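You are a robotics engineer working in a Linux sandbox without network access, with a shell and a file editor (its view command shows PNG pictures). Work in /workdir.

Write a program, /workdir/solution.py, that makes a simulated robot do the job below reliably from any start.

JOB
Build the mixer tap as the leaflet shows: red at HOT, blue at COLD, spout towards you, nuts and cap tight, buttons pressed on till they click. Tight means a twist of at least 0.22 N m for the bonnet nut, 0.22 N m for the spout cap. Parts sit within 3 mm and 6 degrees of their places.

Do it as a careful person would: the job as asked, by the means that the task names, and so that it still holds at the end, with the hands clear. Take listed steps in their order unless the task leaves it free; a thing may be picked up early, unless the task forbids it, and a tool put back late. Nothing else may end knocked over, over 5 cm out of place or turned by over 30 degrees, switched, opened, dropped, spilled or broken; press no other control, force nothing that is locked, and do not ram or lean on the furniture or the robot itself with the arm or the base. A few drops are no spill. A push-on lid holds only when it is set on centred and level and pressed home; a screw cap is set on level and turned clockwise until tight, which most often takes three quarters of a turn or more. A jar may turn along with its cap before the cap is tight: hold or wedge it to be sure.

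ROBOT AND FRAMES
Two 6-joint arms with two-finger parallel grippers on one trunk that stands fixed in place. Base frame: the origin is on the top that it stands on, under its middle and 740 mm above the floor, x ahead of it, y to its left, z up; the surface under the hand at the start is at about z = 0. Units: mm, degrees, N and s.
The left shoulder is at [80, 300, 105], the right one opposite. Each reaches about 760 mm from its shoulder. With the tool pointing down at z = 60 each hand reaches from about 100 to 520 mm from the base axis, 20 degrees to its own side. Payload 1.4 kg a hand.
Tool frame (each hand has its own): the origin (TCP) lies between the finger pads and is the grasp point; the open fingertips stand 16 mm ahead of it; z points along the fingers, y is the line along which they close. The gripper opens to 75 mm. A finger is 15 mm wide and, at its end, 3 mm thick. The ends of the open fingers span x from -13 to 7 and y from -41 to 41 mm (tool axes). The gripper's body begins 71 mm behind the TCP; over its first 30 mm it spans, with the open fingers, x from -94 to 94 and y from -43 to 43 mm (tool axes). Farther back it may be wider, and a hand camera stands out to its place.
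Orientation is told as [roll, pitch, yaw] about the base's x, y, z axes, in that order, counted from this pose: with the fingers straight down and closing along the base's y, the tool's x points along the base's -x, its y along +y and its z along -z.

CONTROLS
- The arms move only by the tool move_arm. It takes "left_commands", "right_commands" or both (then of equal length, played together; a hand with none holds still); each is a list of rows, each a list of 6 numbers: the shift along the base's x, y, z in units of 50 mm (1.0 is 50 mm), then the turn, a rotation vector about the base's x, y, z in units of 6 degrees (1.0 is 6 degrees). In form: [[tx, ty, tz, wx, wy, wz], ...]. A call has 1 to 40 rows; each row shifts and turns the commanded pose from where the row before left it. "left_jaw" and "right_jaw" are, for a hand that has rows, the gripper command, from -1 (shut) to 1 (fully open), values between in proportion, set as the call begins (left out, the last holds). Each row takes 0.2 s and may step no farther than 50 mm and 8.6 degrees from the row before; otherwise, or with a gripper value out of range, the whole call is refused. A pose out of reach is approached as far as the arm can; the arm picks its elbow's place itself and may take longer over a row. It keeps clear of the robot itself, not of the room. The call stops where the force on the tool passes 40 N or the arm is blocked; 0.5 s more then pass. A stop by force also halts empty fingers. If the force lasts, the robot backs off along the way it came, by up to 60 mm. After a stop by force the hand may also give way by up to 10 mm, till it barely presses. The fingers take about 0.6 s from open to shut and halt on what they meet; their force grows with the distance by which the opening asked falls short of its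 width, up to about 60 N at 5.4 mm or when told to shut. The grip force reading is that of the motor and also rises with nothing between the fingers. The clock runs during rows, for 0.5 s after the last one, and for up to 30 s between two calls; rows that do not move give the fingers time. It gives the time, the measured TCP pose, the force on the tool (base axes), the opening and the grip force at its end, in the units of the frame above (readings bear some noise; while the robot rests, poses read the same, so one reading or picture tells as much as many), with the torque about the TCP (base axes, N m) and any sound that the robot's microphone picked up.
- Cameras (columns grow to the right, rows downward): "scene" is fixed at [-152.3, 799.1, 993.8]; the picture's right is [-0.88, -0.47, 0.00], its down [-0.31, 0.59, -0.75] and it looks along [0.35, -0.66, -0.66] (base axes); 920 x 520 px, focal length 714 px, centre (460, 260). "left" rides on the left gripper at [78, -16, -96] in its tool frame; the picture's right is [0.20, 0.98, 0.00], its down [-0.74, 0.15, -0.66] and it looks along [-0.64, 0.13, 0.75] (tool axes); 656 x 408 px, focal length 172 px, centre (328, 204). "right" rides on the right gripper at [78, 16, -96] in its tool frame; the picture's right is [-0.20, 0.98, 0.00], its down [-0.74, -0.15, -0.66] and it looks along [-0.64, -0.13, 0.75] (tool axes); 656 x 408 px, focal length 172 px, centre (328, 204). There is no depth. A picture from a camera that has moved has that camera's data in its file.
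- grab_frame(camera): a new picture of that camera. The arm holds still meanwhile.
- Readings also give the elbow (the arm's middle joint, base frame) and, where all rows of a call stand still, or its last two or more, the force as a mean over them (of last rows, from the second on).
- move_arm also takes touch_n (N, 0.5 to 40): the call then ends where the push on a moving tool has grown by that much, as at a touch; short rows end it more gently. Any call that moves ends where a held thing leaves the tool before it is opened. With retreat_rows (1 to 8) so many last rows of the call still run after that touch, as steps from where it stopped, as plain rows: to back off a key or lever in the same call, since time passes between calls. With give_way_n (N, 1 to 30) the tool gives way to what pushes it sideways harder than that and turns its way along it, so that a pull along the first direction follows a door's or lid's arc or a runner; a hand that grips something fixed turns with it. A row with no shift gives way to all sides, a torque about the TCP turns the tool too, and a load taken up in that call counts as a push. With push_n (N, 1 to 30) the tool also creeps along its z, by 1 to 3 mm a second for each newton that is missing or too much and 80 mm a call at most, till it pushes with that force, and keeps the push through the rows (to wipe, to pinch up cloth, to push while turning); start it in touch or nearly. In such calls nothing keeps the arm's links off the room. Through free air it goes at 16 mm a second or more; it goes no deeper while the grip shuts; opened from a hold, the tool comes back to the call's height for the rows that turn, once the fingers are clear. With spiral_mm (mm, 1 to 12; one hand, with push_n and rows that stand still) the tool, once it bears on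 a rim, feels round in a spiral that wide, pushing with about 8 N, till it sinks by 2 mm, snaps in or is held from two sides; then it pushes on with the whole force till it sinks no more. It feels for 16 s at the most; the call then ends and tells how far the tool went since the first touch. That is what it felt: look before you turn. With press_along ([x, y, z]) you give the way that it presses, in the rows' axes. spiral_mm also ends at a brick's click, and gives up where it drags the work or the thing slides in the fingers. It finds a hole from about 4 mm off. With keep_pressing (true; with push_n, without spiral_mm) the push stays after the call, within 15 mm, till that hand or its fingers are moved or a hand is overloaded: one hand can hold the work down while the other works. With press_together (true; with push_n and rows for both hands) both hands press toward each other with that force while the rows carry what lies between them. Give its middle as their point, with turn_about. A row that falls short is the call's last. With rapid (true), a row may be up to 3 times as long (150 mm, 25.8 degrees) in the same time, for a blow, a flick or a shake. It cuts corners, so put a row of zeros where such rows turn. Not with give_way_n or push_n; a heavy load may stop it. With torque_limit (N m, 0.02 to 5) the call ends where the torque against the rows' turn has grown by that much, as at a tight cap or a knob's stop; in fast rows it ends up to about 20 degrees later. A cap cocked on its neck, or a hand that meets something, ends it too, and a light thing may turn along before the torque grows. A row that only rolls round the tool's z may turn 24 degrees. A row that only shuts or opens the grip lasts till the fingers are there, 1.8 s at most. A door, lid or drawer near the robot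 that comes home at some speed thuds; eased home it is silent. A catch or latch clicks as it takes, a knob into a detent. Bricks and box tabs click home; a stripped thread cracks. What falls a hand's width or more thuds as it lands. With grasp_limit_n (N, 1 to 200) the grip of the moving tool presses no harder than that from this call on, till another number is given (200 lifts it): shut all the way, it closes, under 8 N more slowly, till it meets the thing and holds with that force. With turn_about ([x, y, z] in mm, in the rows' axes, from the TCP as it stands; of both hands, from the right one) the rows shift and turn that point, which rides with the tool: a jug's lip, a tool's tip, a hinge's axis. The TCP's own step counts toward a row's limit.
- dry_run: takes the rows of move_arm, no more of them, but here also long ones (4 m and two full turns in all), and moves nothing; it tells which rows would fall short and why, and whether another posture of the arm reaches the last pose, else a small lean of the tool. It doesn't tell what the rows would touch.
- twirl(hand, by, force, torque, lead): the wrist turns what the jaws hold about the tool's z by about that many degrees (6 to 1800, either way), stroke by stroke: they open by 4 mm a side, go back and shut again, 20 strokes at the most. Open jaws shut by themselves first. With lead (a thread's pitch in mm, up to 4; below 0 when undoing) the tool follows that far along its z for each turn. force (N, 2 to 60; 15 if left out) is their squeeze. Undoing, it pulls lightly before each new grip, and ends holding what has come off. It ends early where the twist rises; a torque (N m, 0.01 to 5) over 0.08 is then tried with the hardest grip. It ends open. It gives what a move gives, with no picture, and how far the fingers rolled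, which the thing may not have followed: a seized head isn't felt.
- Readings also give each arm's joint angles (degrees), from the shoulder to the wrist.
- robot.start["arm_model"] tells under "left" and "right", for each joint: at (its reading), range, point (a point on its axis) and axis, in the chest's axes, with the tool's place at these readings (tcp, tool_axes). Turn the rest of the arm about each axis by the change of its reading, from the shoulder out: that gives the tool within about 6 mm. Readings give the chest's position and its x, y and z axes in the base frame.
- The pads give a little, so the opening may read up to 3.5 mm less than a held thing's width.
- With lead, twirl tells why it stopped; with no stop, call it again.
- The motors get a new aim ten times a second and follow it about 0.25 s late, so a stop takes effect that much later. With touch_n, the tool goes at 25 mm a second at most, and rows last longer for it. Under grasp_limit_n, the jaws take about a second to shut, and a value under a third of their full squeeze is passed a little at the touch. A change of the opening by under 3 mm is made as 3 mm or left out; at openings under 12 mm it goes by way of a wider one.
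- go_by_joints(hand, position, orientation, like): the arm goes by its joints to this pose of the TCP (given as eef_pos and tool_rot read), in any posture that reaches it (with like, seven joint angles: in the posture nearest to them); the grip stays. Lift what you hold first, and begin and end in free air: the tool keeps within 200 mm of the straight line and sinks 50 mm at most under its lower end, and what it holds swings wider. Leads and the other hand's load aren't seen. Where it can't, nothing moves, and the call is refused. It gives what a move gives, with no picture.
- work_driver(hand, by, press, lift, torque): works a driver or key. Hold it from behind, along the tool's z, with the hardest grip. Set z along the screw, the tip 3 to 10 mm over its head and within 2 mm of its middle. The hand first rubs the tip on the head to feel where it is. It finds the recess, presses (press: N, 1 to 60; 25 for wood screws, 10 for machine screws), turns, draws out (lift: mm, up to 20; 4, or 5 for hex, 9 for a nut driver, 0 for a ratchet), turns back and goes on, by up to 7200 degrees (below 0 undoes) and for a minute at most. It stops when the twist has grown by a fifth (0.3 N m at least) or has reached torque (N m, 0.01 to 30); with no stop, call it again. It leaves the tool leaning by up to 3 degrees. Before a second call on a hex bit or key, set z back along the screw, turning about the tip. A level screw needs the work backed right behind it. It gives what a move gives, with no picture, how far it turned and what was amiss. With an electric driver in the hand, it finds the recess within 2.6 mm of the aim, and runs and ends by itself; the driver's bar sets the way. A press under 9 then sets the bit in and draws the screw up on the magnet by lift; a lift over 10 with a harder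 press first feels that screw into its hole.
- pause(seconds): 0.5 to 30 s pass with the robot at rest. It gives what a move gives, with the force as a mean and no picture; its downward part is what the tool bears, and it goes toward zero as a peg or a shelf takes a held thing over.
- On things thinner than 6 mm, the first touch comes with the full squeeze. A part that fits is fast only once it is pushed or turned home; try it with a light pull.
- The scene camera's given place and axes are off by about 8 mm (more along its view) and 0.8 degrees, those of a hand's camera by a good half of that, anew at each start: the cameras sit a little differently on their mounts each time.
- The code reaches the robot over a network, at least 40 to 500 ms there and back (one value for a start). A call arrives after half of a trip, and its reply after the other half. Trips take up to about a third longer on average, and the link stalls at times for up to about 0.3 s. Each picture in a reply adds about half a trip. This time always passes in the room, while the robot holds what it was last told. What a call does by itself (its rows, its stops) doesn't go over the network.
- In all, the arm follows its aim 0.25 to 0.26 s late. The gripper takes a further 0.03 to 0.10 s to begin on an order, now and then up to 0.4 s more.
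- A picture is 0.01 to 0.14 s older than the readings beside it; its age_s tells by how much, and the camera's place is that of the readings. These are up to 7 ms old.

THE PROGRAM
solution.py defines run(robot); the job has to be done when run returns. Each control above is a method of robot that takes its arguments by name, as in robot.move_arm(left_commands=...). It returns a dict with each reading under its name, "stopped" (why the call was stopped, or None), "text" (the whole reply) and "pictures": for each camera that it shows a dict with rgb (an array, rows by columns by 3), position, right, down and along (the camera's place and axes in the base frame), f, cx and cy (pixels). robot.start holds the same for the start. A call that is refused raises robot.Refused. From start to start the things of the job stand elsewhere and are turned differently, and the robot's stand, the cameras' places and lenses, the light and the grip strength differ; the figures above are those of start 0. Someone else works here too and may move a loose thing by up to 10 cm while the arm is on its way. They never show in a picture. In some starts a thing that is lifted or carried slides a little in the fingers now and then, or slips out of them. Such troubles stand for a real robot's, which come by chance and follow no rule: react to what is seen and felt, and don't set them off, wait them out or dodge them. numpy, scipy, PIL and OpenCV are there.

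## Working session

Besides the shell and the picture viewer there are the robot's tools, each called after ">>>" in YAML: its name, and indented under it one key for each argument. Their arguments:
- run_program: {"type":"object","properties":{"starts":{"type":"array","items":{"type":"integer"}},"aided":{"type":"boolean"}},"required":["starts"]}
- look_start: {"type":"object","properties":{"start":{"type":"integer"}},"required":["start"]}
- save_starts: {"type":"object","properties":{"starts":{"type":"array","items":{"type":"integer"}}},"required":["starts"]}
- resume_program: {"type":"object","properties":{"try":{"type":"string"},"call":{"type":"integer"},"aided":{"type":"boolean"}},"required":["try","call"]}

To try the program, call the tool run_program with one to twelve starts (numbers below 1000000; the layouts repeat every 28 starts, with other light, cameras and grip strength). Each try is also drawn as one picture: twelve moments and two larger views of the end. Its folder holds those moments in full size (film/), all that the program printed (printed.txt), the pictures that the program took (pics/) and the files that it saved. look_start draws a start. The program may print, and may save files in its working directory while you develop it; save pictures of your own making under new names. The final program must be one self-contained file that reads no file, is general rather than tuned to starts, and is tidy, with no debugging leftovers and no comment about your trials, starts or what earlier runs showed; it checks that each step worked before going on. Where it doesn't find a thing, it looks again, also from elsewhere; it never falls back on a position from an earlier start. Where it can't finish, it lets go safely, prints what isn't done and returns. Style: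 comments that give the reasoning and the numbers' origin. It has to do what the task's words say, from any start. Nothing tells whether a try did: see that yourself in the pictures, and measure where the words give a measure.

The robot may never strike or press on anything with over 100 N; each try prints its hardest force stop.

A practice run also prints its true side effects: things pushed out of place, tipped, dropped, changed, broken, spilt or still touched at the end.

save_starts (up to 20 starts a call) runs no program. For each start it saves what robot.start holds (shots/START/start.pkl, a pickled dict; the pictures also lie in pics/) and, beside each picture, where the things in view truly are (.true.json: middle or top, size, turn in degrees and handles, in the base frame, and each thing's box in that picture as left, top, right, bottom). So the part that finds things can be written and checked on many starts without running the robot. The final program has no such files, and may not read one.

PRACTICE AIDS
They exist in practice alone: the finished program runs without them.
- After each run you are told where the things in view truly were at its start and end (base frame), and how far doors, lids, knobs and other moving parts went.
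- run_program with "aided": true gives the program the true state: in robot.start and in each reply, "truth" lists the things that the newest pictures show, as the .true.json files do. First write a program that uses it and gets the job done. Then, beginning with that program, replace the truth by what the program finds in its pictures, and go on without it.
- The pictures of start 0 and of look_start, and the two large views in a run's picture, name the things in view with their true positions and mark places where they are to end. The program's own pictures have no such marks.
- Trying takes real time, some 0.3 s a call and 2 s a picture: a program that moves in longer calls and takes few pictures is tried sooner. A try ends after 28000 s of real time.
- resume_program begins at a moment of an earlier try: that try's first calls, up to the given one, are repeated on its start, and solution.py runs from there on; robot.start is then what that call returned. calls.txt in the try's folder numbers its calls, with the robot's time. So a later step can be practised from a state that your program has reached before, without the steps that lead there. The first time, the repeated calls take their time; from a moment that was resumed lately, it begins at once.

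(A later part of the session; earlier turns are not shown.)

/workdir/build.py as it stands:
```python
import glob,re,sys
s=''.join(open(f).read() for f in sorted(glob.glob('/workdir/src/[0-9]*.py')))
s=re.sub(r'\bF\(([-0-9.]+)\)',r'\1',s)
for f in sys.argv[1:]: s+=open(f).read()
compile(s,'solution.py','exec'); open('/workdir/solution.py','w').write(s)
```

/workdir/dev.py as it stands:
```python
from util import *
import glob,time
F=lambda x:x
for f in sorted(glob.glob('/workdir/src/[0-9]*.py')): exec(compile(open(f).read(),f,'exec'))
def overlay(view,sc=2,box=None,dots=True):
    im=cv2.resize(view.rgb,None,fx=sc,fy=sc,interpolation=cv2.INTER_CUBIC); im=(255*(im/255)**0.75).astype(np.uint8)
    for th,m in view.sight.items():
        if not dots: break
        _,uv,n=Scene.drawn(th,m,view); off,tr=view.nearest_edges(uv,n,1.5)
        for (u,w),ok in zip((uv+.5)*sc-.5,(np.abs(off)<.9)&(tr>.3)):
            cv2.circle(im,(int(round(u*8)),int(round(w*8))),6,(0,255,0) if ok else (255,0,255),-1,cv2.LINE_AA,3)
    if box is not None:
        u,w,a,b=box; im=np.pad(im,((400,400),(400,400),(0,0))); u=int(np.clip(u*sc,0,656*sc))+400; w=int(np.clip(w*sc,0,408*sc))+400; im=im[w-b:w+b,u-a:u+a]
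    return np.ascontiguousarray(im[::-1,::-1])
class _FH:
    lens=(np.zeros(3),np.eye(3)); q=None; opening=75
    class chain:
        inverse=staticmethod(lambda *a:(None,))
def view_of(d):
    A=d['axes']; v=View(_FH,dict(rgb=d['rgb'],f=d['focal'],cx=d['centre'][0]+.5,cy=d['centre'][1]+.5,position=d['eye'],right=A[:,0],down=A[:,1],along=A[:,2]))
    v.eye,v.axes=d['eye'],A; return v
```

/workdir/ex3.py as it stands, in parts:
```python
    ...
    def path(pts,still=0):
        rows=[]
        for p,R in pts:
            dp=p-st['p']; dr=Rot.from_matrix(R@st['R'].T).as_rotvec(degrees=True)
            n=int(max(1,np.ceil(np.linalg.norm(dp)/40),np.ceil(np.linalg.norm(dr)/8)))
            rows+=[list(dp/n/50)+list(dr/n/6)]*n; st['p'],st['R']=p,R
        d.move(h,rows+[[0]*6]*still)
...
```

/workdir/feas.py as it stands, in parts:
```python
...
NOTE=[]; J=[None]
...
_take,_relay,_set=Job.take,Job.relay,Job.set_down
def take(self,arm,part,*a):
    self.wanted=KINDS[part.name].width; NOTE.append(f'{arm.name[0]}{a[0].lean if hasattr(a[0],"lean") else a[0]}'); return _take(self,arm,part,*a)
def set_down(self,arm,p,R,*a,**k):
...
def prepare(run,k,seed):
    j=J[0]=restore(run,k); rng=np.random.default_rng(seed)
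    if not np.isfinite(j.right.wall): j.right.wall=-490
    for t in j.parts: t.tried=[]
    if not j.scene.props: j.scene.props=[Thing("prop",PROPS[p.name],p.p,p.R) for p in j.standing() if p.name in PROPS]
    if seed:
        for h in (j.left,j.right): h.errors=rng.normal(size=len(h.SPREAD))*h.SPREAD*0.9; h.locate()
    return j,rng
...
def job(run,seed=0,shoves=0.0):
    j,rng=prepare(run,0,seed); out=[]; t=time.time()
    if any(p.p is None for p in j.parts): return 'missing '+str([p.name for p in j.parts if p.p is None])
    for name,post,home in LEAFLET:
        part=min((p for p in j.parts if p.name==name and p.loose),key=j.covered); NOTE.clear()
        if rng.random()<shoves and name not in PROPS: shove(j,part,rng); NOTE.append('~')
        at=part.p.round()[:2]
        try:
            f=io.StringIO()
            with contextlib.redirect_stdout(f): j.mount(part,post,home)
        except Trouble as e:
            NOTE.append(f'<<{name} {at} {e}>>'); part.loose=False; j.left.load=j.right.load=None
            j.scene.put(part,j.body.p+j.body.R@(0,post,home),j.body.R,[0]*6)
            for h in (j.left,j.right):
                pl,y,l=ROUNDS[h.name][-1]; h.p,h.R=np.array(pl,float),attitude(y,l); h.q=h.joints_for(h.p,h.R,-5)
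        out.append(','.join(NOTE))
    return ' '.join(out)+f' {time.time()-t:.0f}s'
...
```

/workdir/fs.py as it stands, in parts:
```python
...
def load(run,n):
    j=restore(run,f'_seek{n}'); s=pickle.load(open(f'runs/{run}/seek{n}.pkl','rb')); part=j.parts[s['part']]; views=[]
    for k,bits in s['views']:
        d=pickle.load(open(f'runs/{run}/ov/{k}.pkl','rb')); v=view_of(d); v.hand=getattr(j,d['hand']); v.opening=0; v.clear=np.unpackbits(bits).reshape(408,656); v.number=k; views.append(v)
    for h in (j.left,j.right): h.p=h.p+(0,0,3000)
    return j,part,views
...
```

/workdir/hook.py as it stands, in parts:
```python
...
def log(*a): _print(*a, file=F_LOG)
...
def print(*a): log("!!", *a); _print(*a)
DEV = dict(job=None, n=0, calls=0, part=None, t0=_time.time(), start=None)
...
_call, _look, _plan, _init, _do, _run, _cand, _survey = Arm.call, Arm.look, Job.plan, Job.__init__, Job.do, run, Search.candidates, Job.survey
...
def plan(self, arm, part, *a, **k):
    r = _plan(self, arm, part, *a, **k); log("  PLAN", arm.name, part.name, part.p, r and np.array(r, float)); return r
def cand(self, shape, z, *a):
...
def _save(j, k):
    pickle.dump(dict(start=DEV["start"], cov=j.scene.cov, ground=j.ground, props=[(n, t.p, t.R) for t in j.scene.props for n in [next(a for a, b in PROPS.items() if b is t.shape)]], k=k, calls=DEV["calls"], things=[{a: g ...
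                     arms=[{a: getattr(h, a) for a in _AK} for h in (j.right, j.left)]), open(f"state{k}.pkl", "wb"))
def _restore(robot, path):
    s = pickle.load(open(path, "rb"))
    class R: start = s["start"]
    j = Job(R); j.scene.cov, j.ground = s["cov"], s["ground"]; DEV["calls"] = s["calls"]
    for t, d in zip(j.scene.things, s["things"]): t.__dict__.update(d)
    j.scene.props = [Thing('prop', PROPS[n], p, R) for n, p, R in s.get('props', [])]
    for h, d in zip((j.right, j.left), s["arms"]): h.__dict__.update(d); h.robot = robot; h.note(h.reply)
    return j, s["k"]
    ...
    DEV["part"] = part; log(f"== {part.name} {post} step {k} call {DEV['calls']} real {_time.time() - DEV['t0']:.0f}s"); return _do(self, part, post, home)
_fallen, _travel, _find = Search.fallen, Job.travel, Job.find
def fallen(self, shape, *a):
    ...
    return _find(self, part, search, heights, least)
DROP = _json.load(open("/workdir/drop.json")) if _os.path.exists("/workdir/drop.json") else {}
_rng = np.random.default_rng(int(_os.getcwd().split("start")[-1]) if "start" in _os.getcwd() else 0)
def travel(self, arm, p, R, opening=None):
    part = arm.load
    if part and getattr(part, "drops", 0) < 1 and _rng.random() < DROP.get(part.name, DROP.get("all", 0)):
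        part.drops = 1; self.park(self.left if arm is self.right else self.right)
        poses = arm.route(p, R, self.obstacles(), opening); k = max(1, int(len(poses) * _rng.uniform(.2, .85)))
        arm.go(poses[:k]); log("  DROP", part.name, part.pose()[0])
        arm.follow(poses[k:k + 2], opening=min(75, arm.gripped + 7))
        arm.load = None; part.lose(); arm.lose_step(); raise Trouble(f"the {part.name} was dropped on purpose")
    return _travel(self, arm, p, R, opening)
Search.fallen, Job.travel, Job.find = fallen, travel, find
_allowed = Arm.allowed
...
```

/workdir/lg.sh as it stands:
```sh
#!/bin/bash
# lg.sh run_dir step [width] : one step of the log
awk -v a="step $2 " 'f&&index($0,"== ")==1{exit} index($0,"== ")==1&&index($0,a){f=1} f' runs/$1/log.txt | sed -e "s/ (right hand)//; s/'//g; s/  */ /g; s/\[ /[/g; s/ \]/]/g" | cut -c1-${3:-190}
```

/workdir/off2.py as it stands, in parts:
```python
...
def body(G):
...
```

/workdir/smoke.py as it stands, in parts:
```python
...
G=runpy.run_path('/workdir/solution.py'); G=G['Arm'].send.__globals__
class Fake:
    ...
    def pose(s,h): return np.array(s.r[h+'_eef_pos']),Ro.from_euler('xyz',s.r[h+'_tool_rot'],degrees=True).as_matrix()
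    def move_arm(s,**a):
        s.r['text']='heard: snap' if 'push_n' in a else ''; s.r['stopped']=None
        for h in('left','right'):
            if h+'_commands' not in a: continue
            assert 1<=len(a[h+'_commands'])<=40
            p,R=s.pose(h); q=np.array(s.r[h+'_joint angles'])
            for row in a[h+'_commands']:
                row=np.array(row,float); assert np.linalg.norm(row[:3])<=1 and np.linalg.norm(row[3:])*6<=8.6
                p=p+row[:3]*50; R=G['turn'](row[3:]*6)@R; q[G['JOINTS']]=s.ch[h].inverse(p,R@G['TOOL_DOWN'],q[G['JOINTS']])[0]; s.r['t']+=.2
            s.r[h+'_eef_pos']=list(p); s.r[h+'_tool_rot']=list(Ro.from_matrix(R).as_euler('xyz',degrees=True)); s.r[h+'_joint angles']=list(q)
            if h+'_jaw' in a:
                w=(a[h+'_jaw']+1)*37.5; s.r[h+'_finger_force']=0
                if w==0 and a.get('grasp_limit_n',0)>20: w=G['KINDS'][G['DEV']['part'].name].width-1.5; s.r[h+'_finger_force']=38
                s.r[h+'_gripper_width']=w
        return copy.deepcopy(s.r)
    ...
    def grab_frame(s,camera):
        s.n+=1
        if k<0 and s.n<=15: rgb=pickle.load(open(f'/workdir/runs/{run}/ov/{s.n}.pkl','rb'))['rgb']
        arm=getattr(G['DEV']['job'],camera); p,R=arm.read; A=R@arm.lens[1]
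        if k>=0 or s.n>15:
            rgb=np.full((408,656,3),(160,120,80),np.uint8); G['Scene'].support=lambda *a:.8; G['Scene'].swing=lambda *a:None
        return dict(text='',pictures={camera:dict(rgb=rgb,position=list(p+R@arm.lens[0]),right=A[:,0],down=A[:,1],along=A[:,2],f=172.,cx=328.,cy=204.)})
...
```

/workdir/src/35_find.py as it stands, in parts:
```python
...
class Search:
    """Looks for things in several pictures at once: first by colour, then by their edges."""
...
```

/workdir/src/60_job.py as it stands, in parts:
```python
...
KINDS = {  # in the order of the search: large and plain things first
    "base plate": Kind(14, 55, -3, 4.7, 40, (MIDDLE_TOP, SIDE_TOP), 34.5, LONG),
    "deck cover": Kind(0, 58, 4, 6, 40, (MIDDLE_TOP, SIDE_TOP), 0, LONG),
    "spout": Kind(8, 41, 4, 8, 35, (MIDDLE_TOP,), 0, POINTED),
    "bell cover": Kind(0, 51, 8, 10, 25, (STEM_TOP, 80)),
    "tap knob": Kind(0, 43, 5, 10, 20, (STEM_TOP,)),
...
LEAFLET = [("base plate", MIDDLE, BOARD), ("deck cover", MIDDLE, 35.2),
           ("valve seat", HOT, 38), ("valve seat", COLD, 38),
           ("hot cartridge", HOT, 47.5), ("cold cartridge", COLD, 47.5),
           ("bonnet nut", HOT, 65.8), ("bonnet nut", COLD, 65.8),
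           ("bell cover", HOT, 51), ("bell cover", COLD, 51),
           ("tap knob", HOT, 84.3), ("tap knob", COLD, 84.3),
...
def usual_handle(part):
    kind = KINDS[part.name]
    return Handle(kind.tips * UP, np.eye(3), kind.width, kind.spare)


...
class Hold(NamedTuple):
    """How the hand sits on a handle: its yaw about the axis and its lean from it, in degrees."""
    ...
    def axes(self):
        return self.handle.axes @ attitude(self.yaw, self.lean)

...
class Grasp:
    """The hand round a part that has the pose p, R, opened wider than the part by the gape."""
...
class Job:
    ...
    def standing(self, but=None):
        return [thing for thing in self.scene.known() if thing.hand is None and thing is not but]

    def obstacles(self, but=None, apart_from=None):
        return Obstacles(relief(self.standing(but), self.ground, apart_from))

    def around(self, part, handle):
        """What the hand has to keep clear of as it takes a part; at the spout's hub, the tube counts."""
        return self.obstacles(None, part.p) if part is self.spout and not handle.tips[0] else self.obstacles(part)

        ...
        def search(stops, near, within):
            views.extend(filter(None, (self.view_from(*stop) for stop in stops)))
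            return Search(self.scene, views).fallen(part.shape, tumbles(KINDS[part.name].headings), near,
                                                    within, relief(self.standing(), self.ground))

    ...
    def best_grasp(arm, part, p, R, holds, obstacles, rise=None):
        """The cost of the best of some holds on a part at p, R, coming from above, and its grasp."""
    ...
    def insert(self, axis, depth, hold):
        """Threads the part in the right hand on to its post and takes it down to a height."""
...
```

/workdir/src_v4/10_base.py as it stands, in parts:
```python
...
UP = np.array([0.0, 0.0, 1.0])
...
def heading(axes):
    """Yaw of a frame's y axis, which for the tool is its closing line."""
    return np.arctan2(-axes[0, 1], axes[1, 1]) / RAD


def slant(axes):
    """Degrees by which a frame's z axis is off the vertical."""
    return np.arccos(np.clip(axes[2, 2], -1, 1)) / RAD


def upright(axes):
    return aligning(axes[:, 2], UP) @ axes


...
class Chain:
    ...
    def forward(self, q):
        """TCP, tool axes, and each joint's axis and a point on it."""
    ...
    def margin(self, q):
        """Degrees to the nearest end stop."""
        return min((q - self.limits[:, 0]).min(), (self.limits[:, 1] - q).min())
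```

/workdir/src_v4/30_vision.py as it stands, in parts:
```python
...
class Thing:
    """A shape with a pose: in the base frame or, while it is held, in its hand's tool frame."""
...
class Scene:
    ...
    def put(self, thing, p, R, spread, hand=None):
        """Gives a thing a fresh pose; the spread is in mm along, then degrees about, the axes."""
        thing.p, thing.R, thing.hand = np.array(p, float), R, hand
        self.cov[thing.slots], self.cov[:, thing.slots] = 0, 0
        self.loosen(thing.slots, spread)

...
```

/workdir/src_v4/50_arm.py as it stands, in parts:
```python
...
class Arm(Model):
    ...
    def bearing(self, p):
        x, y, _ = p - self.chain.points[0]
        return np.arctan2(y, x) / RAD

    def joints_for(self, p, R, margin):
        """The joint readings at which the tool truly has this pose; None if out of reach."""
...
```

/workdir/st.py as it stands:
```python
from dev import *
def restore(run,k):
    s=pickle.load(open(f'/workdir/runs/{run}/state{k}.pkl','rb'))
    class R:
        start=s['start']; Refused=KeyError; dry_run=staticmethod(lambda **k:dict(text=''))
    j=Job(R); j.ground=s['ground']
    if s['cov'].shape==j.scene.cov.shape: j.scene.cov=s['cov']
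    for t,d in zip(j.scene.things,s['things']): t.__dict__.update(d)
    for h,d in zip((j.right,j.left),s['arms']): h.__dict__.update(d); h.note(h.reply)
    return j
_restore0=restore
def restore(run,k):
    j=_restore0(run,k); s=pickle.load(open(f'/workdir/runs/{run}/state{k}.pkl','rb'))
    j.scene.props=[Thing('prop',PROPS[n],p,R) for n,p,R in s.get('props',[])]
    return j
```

```bash
cd /workdir && rm -f drop.json && python3 - <<'E'
import re
s=open('hook.py').read()
s=s.replace('''r = _plan(self, arm, part, *a, **k); log("  PLAN", arm.name, part.name, part.p, r and np.array(r, float)); return r''',
'''t = _time.time(); r = _plan(self, arm, part, *a, **k)
    log("  PLAN", arm.name, part.name, part.p, "->", a[1], r and f"cost {r.cost:.0f} tips {r.take.handle.tips} take {r.take.yaw} {r.take.lean} put {r.put.yaw} {r.put.lean} tilt {r.tilt:.0f}", f"{_time.time() - t:.1f}s"); return r''')
a=s.index('_fallen, _travel, _find ='); b=s.index('DROP = _json')
s=s[:a]+'''_fallen, _travel, _seek = Search.fallen, Job.travel, Job.seek
def fallen(self, shape, attitudes, near, within, heights):
    j, part = DEV["job"], DEV["seeking"]
    DEV["seeks"] = DEV.get("seeks", 0) + 1; _save(j, f"_seek{DEV['seeks']}"); log("  SEEK", DEV["seeks"], part.name, near, within, [v.number for v in self.views])
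    pickle.dump(dict(part=j.parts.index(part), near=near, within=within, views=[(v.number, np.packbits(v.clear > .5)) for v in self.views]), open(f"seek{DEV['seeks']}.pkl", "wb"))
    t = _time.time(); r = _fallen(self, shape, attitudes, near, within, heights)
    log("  FALLEN", len(self.views), round(float(r[0]), 2), *([r[1], "axis", r[2][:, 2].round(2).tolist(), "hd", round(heading(upright(r[2])))] if r[1] is not None else []), f"{_time.time() - t:.0f}s"); return r
def seek(self, part):
    DEV["seeking"] = part; return _seek(self, part)
'''+s[b:]
s=s.replace("Search.fallen, Job.travel, Job.find = fallen, travel, find","Search.fallen, Job.travel, Job.seek = fallen, travel, seek")
s=s.replace('''    if part and getattr(part, "drops", 0) < 1''','''    if part and getattr(part, "drops", 0) < 1''')
s=s.replace('''def _restore(robot, path):''','''_take = Job.take
def take(self, arm, part, hold):
    DEV["width"] = hold.handle.width; return _take(self, arm, part, hold)
Job.take = take
def _restore(robot, path):''')
s=s.replace('''    j = Job(R); j.scene.cov''','''    j = Job(R); j.steps = list(LEAFLET[s["k"]:]) if isinstance(s["k"], int) else j.steps; j.scene.cov''')
open('hook.py','w').write(s)

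s=open('smoke.py').read()
s=s.replace("w=G['KINDS'][G['DEV']['part'].name].width-1.5","w=G['DEV']['width']-1.5")
s=s.replace("if k<0 and s.n<=15: rgb=pickle.load(open(f'/workdir/runs/{run}/ov/{s.n}.pkl','rb'))['rgb']",
 "old=not os.path.exists(f'/workdir/runs/{run}/new'); blank=old and s.n==11\n        if k<0 and s.n<=16 and not blank: rgb=pickle.load(open(f'/workdir/runs/{run}/ov/{s.n-(old and s.n>11)}.pkl','rb'))['rgb']\n        if blank: rgb=np.full((408,656,3),(160,120,80),np.uint8)")
s=s.replace("if k>=0 or s.n>15:","if k>=0 or s.n>16:")
open('smoke.py','w').write(s)

s=open('feas.py').read()
s=s.replace('''def take(self,arm,part,*a):
    self.wanted=KINDS[part.name].width; NOTE.append(f'{arm.name[0]}{a[0].lean if hasattr(a[0],"lean") else a[0]}'); return _take(self,arm,part,*a)''',
'''def take(self,arm,part,hold):
    self.wanted=hold.handle.width; NOTE.append(f'{arm.name[0]}{hold.lean}'+('T' if hold.handle.tips[:2].any() else '')+('' if part is CUR[0] else '('+part.name+')')); return _take(self,arm,part,hold)
CUR=[None]
def lose(self): self.kept=self.pose(); self.last_place=self.kept[0]; self.p=None; self.loose=True
def seek(self,part): part.p,part.R=part.kept; NOTE.append(f'S{slant(part.R):.0f}')
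Thing.lose,Job.seek=lose,seek''')
s=s.replace("        at=part.p.round()[:2]\n","        at=part.p.round()[:2]; CUR[0]=part\n")
open('feas.py','w').write(s)
E
export OMP_NUM_THREADS=1; (python3 feas.py odd > /tmp/f1.txt 2>&1 &) ; python3 feas.py even > /tmp/f0.txt 2>&1; sleep 20; cat /tmp/f0.txt /tmp/f1.txt | cut -c1-260
```

```text
0 018_start56 r30 r0 r0 r0 l0,r0 l0,r0 r5 r0 r5 r0 l0,r5 l5,r0 r5 r0 l0,r0 r0 r20 r0 r-5 34s
2 014_start30 r15 r0 r0 r0 l0,r0 l0,r0 r0 r0 r0 r5 l0,r0 l15,r0 r0 r0 l0,r0 r0 r0 r0 r0 29s
4 014_start32 r20 r0 r0 r0 l0,r0 l0,r0 r0 r0 r0 r0 l0,r0 l25,r0 r0 r0 l0,r0 r0 r-5,r0 r0 r0 30s
6 018_start62 r25 r0 r0 r0 l0,r0 l0,r0 r0 r0 r0 r0 l45,r0 l0,r0 r0 r0 l0,r0 r0 r0 r0 r-5 27s
8 014_start36 r20 r0 r0 r0 l0,r0 l0,r0 r0 r0 r5 r0 l0,r0 l0,r0 r0 r0 l0,r0 r0 r10 r0 r0 31s
10 014_start38 r25 r0 r0 r0 l0,r0 l0,r0 r0 r0 r0 r0 l0,r0 l20,r0 r0 r0 l0,r0 r0 r0 r0 r0 33s
12 011_start12 r20 r0 r0 r0 l0,r0 l0,r0 r0 r0 r0 r0 l0,r0 l20,r0 r0 r0 l15,r0 r0 r35 r0 r0 28s
14 018_start70 r20 r0 r0 r0 l0,r0 l0,r0 r0 r0 r0 r0 l25,r0 l0,r0 r0 r0 l0,r0 r0 r0 r0 r0 29s
16 014_start44 r10 r0 r0 r0 l0,r0 l0,r0 r0 r0 r0 r0 l0,r0 l20,r0 r0 r0 l0,r0 r0 r0 r0 r0 29s
18 018_start46 r25 r0 r0 r0 l0,r0 l0,r0 r0 r0 r0 r0 l0,r0 l5,r0 r0 r0 l0,r0 r0 r0 r0 r0 34s
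20 017_start48 r20 r0 r0 r0 l0,r0 l0,r0 r0 r0 r5 r0 l10,r0 l0,r0 r0 r0 l0,r0 r0 r5 r0 r0 39s
22 018_start50 r15 r0 r0 r0 l0,r0 l0,r0 r0 r0 r5 r0 l0,r0 l20,r0 r0 r0 l0,r0 r0 r5 r0 r0 40s
24 017_start52 r20 r0 r0 r0 l0,r0 l0,r0 r0 r0 r0 r0 l0,r0 l15,r0 r0 r0 l0,r0 r0 r15 r0 r0 39s
26 018_start54 missing ['tap knob']
1 018_start57 r15 r0 r0 r0 l0,r0 l0,r0 r0 r0 r0 r0 l0,r0 l20,r0 r0 r0 l0,r0 r0 r15 r0 r0 32s
3 011_start3 r20 r0 r0 r0 l0,r0 l0,r0 r0 r0 r0 r0 l0,r0 l25,r0 r0 r0 l0,r0 r0 r0 r0 r0 29s
5 014_start33 r10 r0 r0 r0 l0,r0 l0,r0 r0 r0 r5 r0 l0,r5 l5,r0 r0 r0 l0,r0 r0 r5 r0 r0 32s
9 018_start65 r15 r0 r0 r0 l0,r0 l0,r0 r5 r0 r5 r0 l5,r5 l0,r0 r5 r0 l0,r0 r0 r30 r0 r-10 34s
11 017_start67 r25 r0 r0 r0 l0,r5 l0,r0 r5 r0 r10 r0 l0,r5 l25,r0 r5 r0 l0,r5 r0 r0 r0 r0 32s
13 014_start41 r25 r0 r0 r0 l0,r0 l0,r0 r0 r0 r5 r0 l0,r5 l5,r0 r0 r0 l0,r0 r0 r5 r0 r0 34s
15 014_start43 r20 r0 r0 r0 l0,r0 l0,r0 r0 r0 r0 r0 l30,r0 l0,r0 r0 r0 l0,r0 r0 r10 r-5 r0 31s
17 017_start45 r20 r0 r0 r0 l0,r0 l0,r0 r0 r0 r0 r0 l0,r0 l15,r0 r0 r0 l0,r0 r0 r0 r0 r0 31s
19 017_start47 r20 r0 r0 r0 l0,r0 l0,r0 r0 r0 r5 r0 l0,r5 l15,r0 r0 r0 l0,r0 r0 r20 r0 r5 32s
21 017_start49 r20 r0 r0 r0 l0,r0 l0,r0 r0 r0 r0 r0 l0,r0 l15,r0 r0 r0 l0,r0 r0 r0 r0 r-5 37s
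23 018_start51 r25 r0 r0 r0 l0,r5 l0,r0 r5 r0 r5 r0 l0,r5 l5,r0 r5 r0 l0,r5 r0 r0 r0 r0 43s
25 018_start53 r20 r0 r0 r0 l0,r0 l0,r0 r0 r0 r0 r0 l0,r0 l25,r0 r0 r0 l0,r0 r0 r0 r0 r0 37s
27 018_start55 r20 r0 r0 r0 l0,r0 l0,r0 r0 r0 r0 r0 l0,r0 l10,r0 r0 r0 l0,r0 r0 r35 r0 r5 39s
```

```bash
cd /workdir && export OMP_NUM_THREADS=1 && python3 build.py hook.py && (timeout 300 python3 smoke.py 009_start3 > /tmp/smoke.txt 2>&1 &) ; cd /workdir; grep -E "PLAN right spout " runs/014_start32/log.txt | head -3; cat > /tmp/t.py <<'E'
import sys; sys.path.insert(0,'/workdir')
from feas import *
j,rng=prepare('014_start32',16,0)
part=j.spout; print(part.p,heading(part.R),j.body.p,heading(j.body.R), j.right.bearing(part.p))
for t in j.standing(): 
    if t.loose: print(t.name,t.p)
here=j.around(part,usual_handle(part))
for lean in (0,10,20,30):
  for y in range(-40,41,10):
    h=Hold(usual_handle(part),y,lean); g=Grasp(j.right,part,part.p,part.R,h,here)
    a=j.best_grasp(j.right,part,part.p,part.R,[h],here)
    b=j.best_grasp(j.right,part,j.body.p+59.3*UP,j.body.R,[h],j.obstacles(part,j.body.p+59.3*UP),58)
    print(lean,y,round(heading(g.R)),g.fits,g.room,round(g.lift,1),a and round(a[0]),b and round(b[0]))
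E
python3 /tmp/t.py; sleep 60; cat /tmp/smoke.txt
```

```text
  PLAN right spout [ 449.9 -441.3    7.8] [15.1  0.   1.4 -0.5]
  PLAN right spout cap [ 152.3 -406.3   -0.3] [10.8  0.   0.   0. ]
[ 450. -441.    8.] 1.396396046500129 [ 324. -194.    0.] -0.5370736665467806 -19.914993421700323
bearing ring [ 243. -358.    0.]
spout [ 450. -441.    8.]
spout cap [ 152. -406.   -0.]
0 -40 -39 False -1 853.3 None 9
0 -30 -29 False -1 853.3 None 6
0 -20 -19 False -1 844.9 None 6
0 -10 -9 False -1 832.4 None 5
0 0 1 True 5 0.0 None 5
0 10 11 True 5 0.0 None 4
0 20 21 True 5 0.0 None 4
0 30 31 True 5 0.0 None 4
0 40 41 False -1 795.8 None 7
10 -40 -39 False -1 844.1 None 7
10 -30 -29 False -1 839.2 None 6
10 -20 -19 False -1 829.4 None 6
10 -10 -9 False -1 814.7 None 5
10 0 1 True 5 0.0 None 5
10 10 11 True 0 0.0 None 4
10 20 21 False -1 691.4 None 4
10 30 31 False -1 813.0 None 4
10 40 41 False -1 813.0 None 5
20 -40 -39 False -1 825.4 None 7
20 -30 -29 False -1 825.4 None 6
20 -20 -19 False -1 809.8 None 6
20 -10 -9 False -1 798.9 None 5
20 0 1 True 2 2.8 None 5
20 10 11 False -1 728.6 None 4
20 20 21 False -1 822.3 None 4
20 30 31 False -1 832.6 None 4
20 40 41 False -1 832.6 None 5
30 -40 -39 False -1 802.0 None 7
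30 -30 -29 False -1 802.0 None 6
30 -20 -19 False -1 794.9 None 6
30 -10 -9 False -1 784.6 None 5
30 0 1 False -1 24.1 None 5
30 10 11 False -1 820.7 None 4
30 20 21 False -1 833.0 None 4
30 30 31 False -1 853.9 None 4
30 40 41 False -1 853.9 None 5
```

```bash
cd /workdir && export OMP_NUM_THREADS=1; cat /tmp/smoke.txt; cat > /tmp/t.py <<'E'
import sys; sys.path.insert(0,'/workdir')
from feas import *
np.set_printoptions(suppress=True,precision=1,linewidth=220)
j,rng=prepare('014_start32',16,0)
part=j.spout; arm=j.right; print(arm.wall, arm.errors[arm.SHIFT])
here=j.around(part,usual_handle(part))
for lean in (-10,0,5,10,20):
  for y in range(0,41,10):
    h=Hold(usual_handle(part),y,lean); g=Grasp(j.right,part,part.p,part.R,h,here)
    out=[]
    for p,R in (g.pose(g.hover),g.pose()):
        q=arm.joints_for(p,R,-50)
        if q is None: out.append(None); continue
        at, tool, axes, (base, shoulder, elbow, pitch, yaw, _) = arm.chain.forward(q)
        out.append((round(arm.chain.margin(q)),round(q[2]),np.array([elbow[1] - 55, pitch[1] - 55, (yaw - 22 * arm.side * axes[4])[1] - 42])+arm.errors[arm.SHIFT][1]))
    print(lean,y,g.fits,g.room,round(g.hover),out)
E
python3 /tmp/t.py
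```

```text
== base plate 0.0 step 0 call 34 real 11s
  PLAN right base plate [333.5 108.8  14. ] -> [ 320.6 -188.1   34.5] cost 39 tips [-0. -0. -3.] take -90 20 put 90 20.0 tilt 0 0.2s
== deck cover 0.0 step 1 call 118 real 21s
  PLAN right deck cover [277.2  24.4  -0.2] -> [ 320.6 -188.1   35.2] cost 19 tips [0. 0. 4.] take -90 0 put 90 0.0 tilt 0 0.1s
== valve seat 100.0 step 2 call 153 real 22s
  PLAN right valve seat [ 243.4 -107.6   -0. ] -> [319.6 -88.1  70.7] cost 12 tips [0.  0.  4.5] take 90 0 put 40 0.0 tilt 0 0.1s
== valve seat -100.0 step 3 call 178 real 23s
  PLAN right valve seat [171.1 -44.4  -0. ] -> [ 321.6 -288.1   70.7] cost 7 tips [0.  0.  4.5] take 65 0 put 0 0.0 tilt 0 0.1s
== hot cartridge 100.0 step 4 call 203 real 24s
  PLAN right hot cartridge [205.4 228.8   6. ] -> [319.6 -88.1  47.5] None 1.5s
  PLAN left hot cartridge [205.4 228.8   6. ] -> [240.   0.  -0.] cost 7 tips [ 0.  0. 34.] take 335 0 put 300 0.0 tilt 0 0.1s
  PLAN right hot cartridge [205.4 228.8   6. ] -> [240.   0.  -0.] None 4.8s
  PLAN right hot cartridge [240.1  -0.8   0. ] -> [319.6 -88.1  47.5] cost 7 tips [ 0.  0. 34.] take 95 0 put 40 0.0 tilt 0 0.0s
== cold cartridge -100.0 step 5 call 254 real 32s
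  PLAN right cold cartridge [306. 221.   6.] -> [ 321.6 -288.1   47.5] None 1.3s
  PLAN left cold cartridge [306. 221.   6.] -> [240.   0.  -0.] cost 8 tips [ 0.  0. 34.] take 340 0 put 305 0.0 tilt 0 0.1s
  PLAN right cold cartridge [306. 221.   6.] -> [240.   0.  -0.] cost 27 tips [ 0.  0. 34.] take 65 40 put 60 40.0 tilt 0 4.5s
  PLAN right cold cartridge [239.9  -0.8   0. ] -> [ 321.6 -288.1   47.5] cost 7 tips [ 0.  0. 34.] take 95 0 put 0 0.0 tilt 0 0.0s
== bonnet nut 100.0 step 6 call 299 real 40s
  PLAN right bonnet nut [ 447.7 -141.4   -0. ] -> [319.6 -88.1  71.1] cost 10 tips [0.  0.  2.5] take 20 0 put 350 0.0 tilt 0 0.2s
== bonnet nut -100.0 step 7 call 363 real 43s
  PLAN right bonnet nut [449.9 -61.3   0.1] -> [ 321.6 -288.1   71.1] cost 11 tips [0.  0.  2.5] take 100 0 put 0 0.0 tilt 0 0.3s
== bell cover 100.0 step 8 call 429 real 45s
  PLAN right bell cover [ 421.1 -225.8    0.1] -> [319.6 -88.1  51. ] cost 14 tips [0. 0. 8.] take 15 5 put 40 5.0 tilt 0 0.3s
== bell cover -100.0 step 9 call 464 real 46s
  PLAN right bell cover [ 416.4 -296.9    0.1] -> [ 321.6 -288.1   51. ] cost 11 tips [0. 0. 8.] take 30 0 put 0 0.0 tilt 0 0.1s
== tap knob 100.0 step 10 call 499 real 48s
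  PLAN right tap knob [371.6 182.5   0.2] -> [319.6 -88.1  84.3] None 2.5s
  PLAN left tap knob [371.6 182.5   0.2] -> [238.   0.  -0.] cost 12 tips [0. 0. 5.] take 350 0 put 20 0.0 tilt 0 0.2s
  PLAN right tap knob [371.6 182.5   0.2] -> [238.   0.  -0.] cost 27 tips [0. 0. 5.] take 55 35 put 60 35.0 tilt 0 3.4s
  PLAN right tap knob [238.4  -0.6   0. ] -> [319.6 -88.1  84.3] cost 10 tips [0. 0. 5.] take 30 5 put 40 5.0 tilt 0 0.2s
== tap knob -100.0 step 11 call 544 real 56s
Traceback (most recent call last):
  File "/workdir/solution.py", line 2236, in build
  File "/workdir/solution.py", line 2159, in build
  File "/workdir/solution.py", line 2261, in do
  File "/workdir/solution.py", line 2146, in do
!! Giving up: the tap knob is nowhere to be seen.
!! Not done: tap knob, hot button, cold button, diverter, bearing ring, spout, bearing ring, spout cap.
END real 62s [('base plate', array([ 0. ,  0. , 30.6])), ('deck cover', array([ 0. ,  0. , 35.2])), ('valve seat', array([   0., -100.,   38.])), ('valve seat', array([ -
Giving up: the tap knob is nowhere to be seen.
Not done: tap knob, hot button, cold button, diverter, bearing ring, spout, bearing ring, spout cap.
-490 [-0.2  2.9 -0.4]
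-10 0 True 5 35 [(-14, 24, array([-427.3, -498.4, -499.7])), (-2, 40, array([-424.7, -498.7, -500. ]))]
-10 10 True 5 35 [(-9, 33, array([-418.5, -485.1, -485.4])), (1, 45, array([-417.2, -485.4, -485.8]))]
-10 20 True 5 35 [(-5, 41, array([-410.4, -472.2, -471.8])), (4, 51, array([-409.9, -472.5, -472.1]))]
-10 30 True 5 35 [(0, 48, array([-403.1, -460.2, -459. ])), (8, 56, array([-403.1, -460.5, -459.3]))]
-10 40 True 2 35 [(4, 55, array([-396.5, -449.3, -447.5])), (12, 63, array([-396.9, -449.6, -447.8]))]
0 0 True 5 37 [(9, 56, array([-416.6, -495.4, -501.7])), (17, 64, array([-417. , -495.8, -502.1]))]
0 10 True 5 37 [(10, 58, array([-412.6, -487.8, -493.2])), (18, 66, array([-413.1, -488.1, -493.6]))]
0 20 True 5 37 [(10, 60, array([-408.6, -480.5, -485. ])), (18, 67, array([-409.2, -480.8, -485.4]))]
0 30 True 5 37 [(12, 63, array([-404.8, -473.6, -477.4])), (19, 70, array([-405.6, -473.9, -477.8]))]
0 40 False -1 25 [(13, 65, array([-401.2, -467.4, -470.6])), (18, 70, array([-401.7, -467.6, -470.8]))]
5 0 True 5 36 [(17, 66, array([-412.1, -493.8, -502.7])), (25, 73, array([-413.1, -494.1, -503. ]))]
5 10 True 5 36 [(17, 67, array([-409.8, -489.1, -497.2])), (25, 73, array([-410.8, -489.4, -497.5]))]
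5 20 True 2 36 [(17, 67, array([-407.5, -484.5, -491.9])), (25, 74, array([-408.6, -484.9, -492.3]))]
5 30 True 0 36 [(17, 69, array([-405.3, -480.4, -487. ])), (25, 75, array([-406.4, -480.7, -487.3]))]
5 40 False -1 24 [(17, 70, array([-403.2, -476.6, -482.6])), (22, 75, array([-403.9, -476.9, -482.8]))]
10 0 True 5 35 [(25, 74, array([-407.5, -492. , -503.6])), (32, 81, array([-409.1, -492.4, -503.9]))]
10 10 True 0 35 [(24, 74, array([-406.8, -490.2, -501.1])), (32, 81, array([-408.3, -490.5, -501.5]))]
10 20 False -1 23 [(23, 74, array([-406.1, -488.6, -498.8])), (28, 79, array([-407. , -488.8, -499.1]))]
10 30 False -1 23 [(22, 74, array([-405.5, -487.1, -496.7])), (27, 79, array([-406.4, -487.3, -496.9]))]
10 40 False -1 23 [(20, 74, array([-405. , -485.9, -494.8])), (25, 79, array([-405.9, -486.2, -495. ]))]
20 0 True 2 31 [(40, 89, array([-398. , -488.3, -505. ])), (46, 94, array([-400.5, -488.5, -505.3]))]
20 10 False -1 22 [(38, 88, array([-400.1, -492.1, -508.9])), (42, 92, array([-401.6, -492.3, -509.2]))]
20 20 False -1 22 [(35, 86, array([-402.5, -496.2, -512.7])), (40, 90, array([-404. , -496.4, -513. ]))]
20 30 False -1 22 [(31, 84, array([-405.2, -500.4, -516.3])), (36, 88, array([-406.6, -500.6, -516.5]))]
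20 40 False -1 22 [(27, 82, array([-408.1, -504.5, -519.4])), (32, 86, array([-409.4, -504.7, -519.7]))]
```

```bash
cd /workdir && grep -E "CAND.*knob|LOOK (9|1[0-7]) " /tmp/smoke/log.txt | cut -c1-250; grep -n "tap knob" /tmp/smoke/log.txt | cut -c1-200 | head -20; ./lg.sh 014_start32 16 | grep -v settle | head -30
```

```text
  LOOK 9 build/survey {'body': 0.04}
  LOOK 10 build/survey 
  LOOK 11 build/survey {'left fingers': 0.0}
  LOOK 12 build/survey 
  LOOK 13 build/survey 
  LOOK 14 build/survey 
  LOOK 15 build/survey 
  LOOK 16 build/survey 
  CAND ['tap knob'] 0 16 [(0.61, 0.4, [369.0, 184.0]), (0.37, 0.44, [139.0, -392.0]), (0.23, 0.11, [59.0, -496.0])]
  CAND ['tap knob'] 0 16 [(0.37, 0.44, [139.0, -392.0]), (0.2, 0.17, [579.0, 184.0]), (0.23, 0.11, [59.0, -496.0])]
  CAND ['tap knob'] 0 16 [(0.37, 0.35, [591.0, 172.0]), (0.42, 0.11, [432.0, 419.0]), (0.22, 0.11, [58.0, -496.0])]
  LOOK 17 <genexpr>/view_from base plate sup 0.8 at [ 15.9 296.8  14. ] tilt [0. 0.] hd 90.8 sw 0.07 
40:  CAND ['tap knob'] 0 16 [(0.61, 0.4, [369.0, 184.0]), (0.37, 0.44, [139.0, -392.0]), (0.23, 0.11, [59.0, -496.0])]
41:  CAND ['tap knob'] 0 16 [(0.37, 0.44, [139.0, -392.0]), (0.2, 0.17, [579.0, 184.0]), (0.23, 0.11, [59.0, -496.0])]
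54:  CAND ['tap knob'] 0 16 [(0.37, 0.35, [591.0, 172.0]), (0.42, 0.11, [432.0, 419.0]), (0.22, 0.11, [58.0, -496.0])]
63:  SEEK 1 tap knob [ 300. -100.    0.] 130 [17, 18, 19]
97:  SEEK 2 tap knob [ 300. -100.    0.] 700 [17, 18, 19, 20, 21, 22, 23, 24, 25, 26, 27, 28, 29, 30, 31, 32, 33, 34, 35]
532:== tap knob 100.0 step 10 call 499 real 48s
533:  PLAN right tap knob [371.6 182.5   0.2] -> [319.6 -88.1  84.3] None 2.5s
534:  PLAN left tap knob [371.6 182.5   0.2] -> [238.   0.  -0.] cost 12 tips [0. 0. 5.] take 350 0 put 20 0.0 tilt 0 0.2s
535:  PLAN right tap knob [371.6 182.5   0.2] -> [238.   0.  -0.] cost 27 tips [0. 0. 5.] take 55 35 put 60 35.0 tilt 0 3.4s
538:  LOOK 174 take/approach tap knob sup 0.8 at [ 54.7 370.1   0.2] tilt [0. 0.] hd 0.0 sw -0.15 
540:  LOOK 175 take/approach tap knob sup 0.8 at [ 54.7 370.1   0.2] tilt [0. 0.] hd 0.0 sw -0.15 
544:  LOOK 176 take/take tap knob sup 0.8 at [ 53.2 370.5  17.1] tilt [ 0.3 -0.1] hd 0.1 sw -0.15 inhand [ 0.4 -0.  20.7] -0.1 
546:  LOOK 177 move_aside/set_down tap knob sup 0.8 at [-80.1 188.   11.1] tilt [-0.1  0.2] hd 29.9 sw -0.15 inhand [ 0.4 -0.  20.7] -0.1 
551:  LOOK 178 move_aside/set_down tap knob sup 0.8 at [-80.2 188.3  -0. ] tilt [ 0. -0.] hd 30.1 sw -0.15 
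552:  PLAN right tap knob [238.4  -0.6   0. ] -> [319.6 -88.1  84.3] cost 10 tips [0. 0. 5.] take 30 5 put 40 5.0 tilt 0 0.2s
555:  LOOK 179 take/approach tap knob sup 0.8 at [-80.2 188.3  -0. ] tilt [ 0. -0.] hd 30.1 sw -0.15 
557:  LOOK 180 take/approach tap knob sup 0.8 at [-80.2 188.3  -0. ] tilt [ 0. -0.] hd 30.1 sw -0.15 
561:  LOOK 181 take/take tap knob sup 0.8 at [-81.2 187.1  16.5] tilt [0.3 0.2] hd 30.2 sw -0.15 inhand [ 1.4 -0.  21.3] -5.1 
563:  LOOK 182 place/insert tap knob sup 0.8 at [  1.2 100.8 121.6] tilt [-0.2 -0.2] hd 10.9 sw -0.15 inhand [ 1.4 -0.  21.3] -5.1 
566:  LOOK 183 insert/align tap knob sup 0.8 at [ -1.8  98.8 116.2] tilt [0.5 0.2] hd 11.3 sw -0.15 inhand [ 1.4 -0.  21.3] -5.1 
== spout 0.0 step 16 call 665 real 1787s
 PLAN right spout [449.9 -441.3 7.8] [15.1 0. 1.4 -0.5]
 1502 #666 r approach/travel 19 {right_jaw: 0.36} tcp [128.1 -245.1 64.7] F [1.4 -0.1 0.3] w 50.9 g 0.1
 LOOK 225 take/approach spout sup 0.75 at [128.6 -246.3 7.8] tilt [0. 0.] hd 1.4 sw -0.34 
 1504 #668 r take/approach 6 tcp [129.1 -246.3 31.4] F [0.5 0.7 0.9] w 50.9 g 0.1
 LOOK 226 take/approach spout sup 0.73 at [128.6 -246.3 7.8] tilt [0. 0.] hd 1.4 sw -0.34 
 1510 #673 r place/take 5 {grasp_limit_n: 200, right_jaw: -1.0} tcp [128.3 -246.7 28.9] F [-2.7 0.9 0.9] w 40.3 g 52.9
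 1511 #674 r place/take 4 tcp [130.5 -247.5 42.1] F [-1.6 0. -1.2] w 40.3 g 52.7 foot [130.9 -247.5 21.]
 LOOK 227 place/take spout sup 0.83 at [128.9 -247.5 21.4] tilt [1.4 0.1] hd 0.5 sw -0.33 inhand [1.3 0. 20.7] -1.6 
 1516 #676 r insert/travel 17 tcp [3.7 2.1 139.4] F [0.5 -0.1 -0.9] w 40.3 g 53.1 foot [3.1 2.3 118.7]
 LOOK 228 place/insert spout sup 0.78 at [3.5 2.3 119.3] tilt [-0.8 -0.1] hd -0.3 sw -0.33 inhand [1.1 -0.1 20.9] -1.3 
 LOOK 229 insert/align spout sup 0.74 at [2.1 0.8 112.] tilt [-0.6 0.] hd -0.4 sw -0.33 inhand [1. -0.1 20.9] -1.2 
 LOOK 230 insert/align spout sup 0.8 at [0.5 -0.5 111.9] tilt [-0.3 0.2] hd -0.5 sw -0.33 inhand [0.9 -0.2 21.] -1.1 
 LOOK 231 insert/align spout sup 0.78 at [0.4 -0.6 111.7] tilt [-0.3 0.2] hd -0.5 sw -0.33 inhand [0.9 -0.2 21.] -1.1 
 1526 #686 r insert/touch 14 {touch_n: 10} tcp [-0.5 0.4 82.1] F [-0.8 -1.1 0.6] w 40.3 g 52.8 foot [-0.8 0.4 61.] stopped in row 13: TOUCH
 LOOK 232 insert/arrived spout sup 0.77 at [-1.5 -0. 61.2] tilt [-0.4 -0.2] hd -0.6 sw -0.33 inhand [0.8 -0.2 21.1] -1.0 
 1528 #688 r place/let_go 4 {right_jaw: 0.36} tcp [-0.6 0.3 82.4] F [-1. -0.2 -0.1] w 51.4 g 0.0
 1530 #689 r place/withdraw 6 tcp [-2.6 0.1 117.6] F [-0.7 -0.4 -0.4] w 51.4 g 0.0
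 LOOK 233 mount/place spout sup 0.81 at [-0.2 0.2 60.4] tilt [-1.1 -0.] hd -0.6 sw -0.33 
```

```bash
cd /workdir && export OMP_NUM_THREADS=1; cat > /tmp/t.py <<'E'
import sys; sys.path.insert(0,'/workdir')
from st import *
import os,re
np.set_printoptions(suppress=True,precision=0,linewidth=220)
rows=[]
for r in sorted(glob.glob('runs/01[1-8]_start*')):
    run=os.path.basename(r)
    if not os.path.exists(r+'/state16.pkl'): continue
    j=restore(run,16); arm=j.right
    txt=open(r+'/log.txt').read()
    for m in re.finditer(r'LOOK (\d+) (take/approach|place/take|build/survey|\S*view_from)',txt):
        n=int(m.group(1))
        if m.group(2)!='build/survey' and not re.search(r' -2\d\d\.',txt[m.end():m.end()+70]): continue
        d=pickle.load(open(f'{r}/ov/{n}.pkl','rb'))
        if d['hand']!='right': continue
        at, tool, axes, (base, shoulder, elbow, pitch, yaw, _) = arm.chain.forward(d['q'])
        v=np.array([elbow[1] - 55, pitch[1] - 55, (yaw - 22 * arm.side * axes[4])[1] - 42])+arm.errors[arm.SHIFT][1]
        rows.append((v.min(),run,n,v,d['tool'][0],heading(d['tool'][1]),yaw,arm.wall))
for x in sorted(rows,key=lambda x:x[0])[:22]: print(*x[1:5],round(x[5]),x[6],x[7])
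E
python3 /tmp/t.py; grep -l "stopped on its way" runs/01*/log.txt | while read f; do echo $f; grep -B1 "stopped on its way" $f | cut -c1-260 | head -4; done
```

```text
014_start32 227 [-418. -497. -504.] [ 451. -443.   42.] 1 [ 533. -458.  209.] -inf
014_start32 226 [-417. -496. -502.] [ 451. -441.   32.] 1 [ 532. -456.  199.] -inf
014_start32 225 [-416. -495. -501.] [ 450. -441.   63.] 1 [ 531. -455.  232.] -inf
014_start33 220 [-377. -484. -498.] [ 275. -432.   43.] 0 [ 354. -448.  207.] -inf
014_start33 222 [-378. -483. -496.] [ 274. -430.   32.] 0 [ 353. -446.  197.] -inf
014_start33 221 [-380. -482. -496.] [ 274. -431.   23.] 0 [ 353. -446.  187.] -inf
014_start41 228 [-352. -475. -494.] [ 209. -420.   33.] 0 [ 287. -442.  198.] -inf
014_start41 227 [-356. -476. -494.] [ 211. -420.   22.] 0 [ 290. -442.  185.] -inf
014_start41 226 [-350. -474. -492.] [ 209. -419.   43.] 0 [ 288. -440.  207.] -inf
014_start44 224 [-343. -468. -491.] [ 198. -404.   20.] -15 [ 274. -438.  192.] -inf
014_start44 223 [-338. -467. -490.] [ 198. -403.   43.] -15 [ 273. -437.  215.] -inf
014_start44 225 [-340. -467. -489.] [ 197. -403.   34.] -15 [ 274. -436.  205.] -inf
014_start32 243 [-317. -462. -487.] [ 152. -407.   22.] 0 [ 229. -434.  188.] -inf
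014_start32 244 [-313. -461. -486.] [ 152. -406.   34.] 0 [ 228. -433.  200.] -inf
014_start32 242 [-310. -460. -485.] [ 152. -406.   45.] 0 [ 228. -433.  212.] -inf
014_start44 209 [-407. -479. -485.] [ 436. -426.   42.] -2 [ 517. -438.  213.] -inf
014_start44 208 [-407. -478. -484.] [ 434. -424.   33.] -2 [ 517. -437.  203.] -inf
014_start37 216 [-411. -477. -484.] [ 512. -423.   48.] -11 [ 563. -438.  226.] -inf
014_start37 215 [-410. -477. -483.] [ 507. -421.   31.] -11 [ 561. -437.  208.] -inf
014_start37 214 [-411. -477. -483.] [ 505. -421.   63.] -11 [ 560. -436.  240.] -inf
014_start44 207 [-405. -476. -482.] [ 433. -424.   66.] -2 [ 516. -434.  237.] -inf
018_start70 267 [-407. -477. -482.] [ 453. -421.   65.] -12 [ 533. -436.  233.] -500.0
runs/011_start17/log.txt
  334 #212 r insert/travel 13  tcp [ 24.4  88.6 138.7] F [0.9 0.2 0.3] w 0.0 g 40.6 foot [ 24.5  88.4 120.9] stopped in row 8 (right hand): the held thing left the tool
!! Trouble: the right hand was stopped on its way: stopped in row 8 (right hand): the held thing left the tool; the commanded pose is now the measured one.
--
  895 #469 r take/travel 14 {'right_jaw': 0.12} tcp [-99.8 -52.4  59.5] F [-1.4 -1.1  0.3] w 42.1 g 0.1 stops so far: 1, the hardest at 40 N stopped in row 11 (right hand): the force on the tool passed its limit at 40 N (the readings are from after the stop)
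runs/011_start3/log.txt
  1076 #561 r take/travel 17 {'right_jaw': 0.68} tcp [-176.4 -189.7   98.2] F [ 0.1 -0.1 -0.3] w 62.7 g 0.1 right hand out of reach, approached as far as the arm can: row 4 (row 4: the arm would meet the robot's body; short by 7.0 mm and 4.0 degrees)
!! Trouble: the right hand was stopped on its way: out of reach.
--
  1077 #562 r take/travel 16 {'right_jaw': 0.68} tcp [-175.6 -190.7   98.1] F [-0.2  0.2  1.6] w 62.7 g 0.0 right hand out of reach, approached as far as the arm can: row 3 (row 3: the arm would meet the robot's body; short by 11.0 mm and 7.0 degrees)
runs/014_start32/log.txt
  996 #367 r tighten/settle 3  tcp [ -5.7 -99.4  96.5] F [-2.5 -2.8 18.7] w 36.5 g 0.0 stopped in row 3 (right hand): the force on the tool passed its limit at 42 N (the readings are from after the stop)
!! Trouble: the right hand was stopped on its way (stopped in row 3 (right hand): the force on the tool passed its limit at 42 N (the readings are from after the stop); the commanded pose is now the measured one).
--
  1682 #753 r tighten/settle 3  tcp [ -3.7  -0.9 133.8] F [ 1.7 -0.1 15.2] w 2.9 g 1.6 stopped in row 2 (right hand): the force on the tool passed its limit at 64 N (the readings are from after the stop)
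runs/014_start39/log.txt
  1330 #681 r approach/travel 22 {'right_jaw': 0.33} tcp [-195.  -168.3   69.7] F [17.   8.7  2.1] w 50.2 g 0.1 the right forearm leant on something, up to 101 N hardest press of base, trunk or arm so far: 76 N stopped in row 18 (right hand): the arm was block
!! Trouble: the right hand was stopped on its way (stopped in row 18 (right hand): the arm was blocked; the commanded pose is now the measured one).
--
  1335 #682 r approach/travel 13 {'right_jaw': 0.33} tcp [-198.2 -193.5  141.7] F [1.  0.8 0.2] w 51.0 g 0.0 right hand out of reach, approached as far as the arm can: row 3 (row 3: joint 4 at its end (1 is at the shoulder); short by 21.0 mm and 1.0 degrees) t
runs/014_start42/log.txt
  1149 #622 l approach/travel 37 {'left_jaw': 0.36} tcp [-142.7  -77.9  128.5] F [-2.4 22.9 17.5] w 51.5 g 5.7 left hand out of reach, approached as far as the arm can: row 31 (row 31: the arm would meet the other arm; short by 23.0 mm and 2.0 degrees)
!! Trouble: the left hand was stopped on its way (out of reach).
--
  1151 #623 l approach/travel 10 {'left_jaw': 0.36} tcp [-142.2  -78.2  128.3] F [-1.4 22.  16.1] w 51.5 g 5.8 left hand out of reach, approached as far as the arm can: row 3 (row 3: the arm would meet the other arm; short by 39.0 mm and 7.0 degrees)
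runs/017_start48/log.txt
  221 #140 l travel/travel 14 {'left_jaw': -0.15} tcp [-148.3  513.9   97.8] F [0.3 0.6 1.4] w 31.8 g 0.1 left hand out of reach, approached as far as the arm can: row 7 (row 7: the arm would meet the robot's body; short by 23.0 mm and 4.0 degrees)
!! Trouble: the left hand was stopped on its way (out of reach).
runs/017_start67/log.txt
  1556 #764 r travel/travel 17  tcp [-165.9 -169.4   61.6] F [ 0.4  0.8 -0.2] w 39.6 g 38.4 foot [-166.  -169.6   42.7] right hand out of reach, approached as far as the arm can: row 5 (row 5: the arm would meet the robot's body; short by 20.0 mm and 1.0 degre
!! Trouble: the right hand was stopped on its way (out of reach).
--
  1650 #811 r travel/travel 14 {'right_jaw': 0.65} tcp [-176.5 -177.4   59.7] F [0.3 1.6 0.5] w 61.8 g 0.1 right hand out of reach, approached as far as the arm can: row 10 (row 10: the arm would meet the robot's body; short by 10.0 mm and 3.0 degrees)
runs/018_start46/log.txt
  344 #203 l take/approach 4  tcp [-136.4  303.1   28.2] F [0.1 0.2 1.1] w 31.9 g 0.1 left hand out of reach, approached as far as the arm can: row 2 (row 2: the arm would meet the robot's body; short by 5.0 mm and 0.0 degrees)
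!! Trouble: the left hand was stopped on its way (out of reach).
runs/018_start55/log.txt
  1706 #950 r finish/park 16  tcp [ -1.5 100.7 106.6] F [2.8 1.3 3.6] w 8.8 g 29.3 stopped in row 3 (right hand): the force on the tool passed its limit at 40 N (the readings are from after the stop)
!! Trouble: the right hand was stopped on its way (stopped in row 3 (right hand): the force on the tool passed its limit at 40 N (the readings are from after the stop); the commanded pose is now the measured one).
runs/018_start56/log.txt
  75 #44 l set_down/settle 4  tcp [-54.1 155.8  43.3] F [-5.2  2.4 13.8] w 54.4 g 35.4 foot [-48.5 156.1  30.2] stopped in row 4 (left hand): the force on the tool passed its limit at 43 N (the readings are from after the stop)
!! Trouble: the left hand was stopped on its way (stopped in row 4 (left hand): the force on the tool passed its limit at 43 N (the readings are from after the stop); the commanded pose is now the measured one).
--
  112 #63 l set_down/settle 4  tcp [-54.7 156.4  42.4] F [-5.3  2.1 13.1] w 54.4 g 35.0 foot [-49.4 156.4  29.8] stopped in row 4 (left hand): the force on the tool passed its limit at 43 N (the readings are from after the stop)
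runs/018_start57/log.txt
  1074 #532 r travel/travel 17  tcp [  1.6 100.5  94.3] F [-1.1 -0.5  2.6] w 19.4 g 0.0 foot [-1.1 96.6 75.9] stopped in row 2 (right hand): the force on the tool passed its limit at 40 N (the readings are from after the stop)
!! Trouble: the right hand was stopped on its way (stopped in row 2 (right hand): the force on the tool passed its limit at 40 N (the readings are from after the stop); the commanded pose is now the measured one).
```

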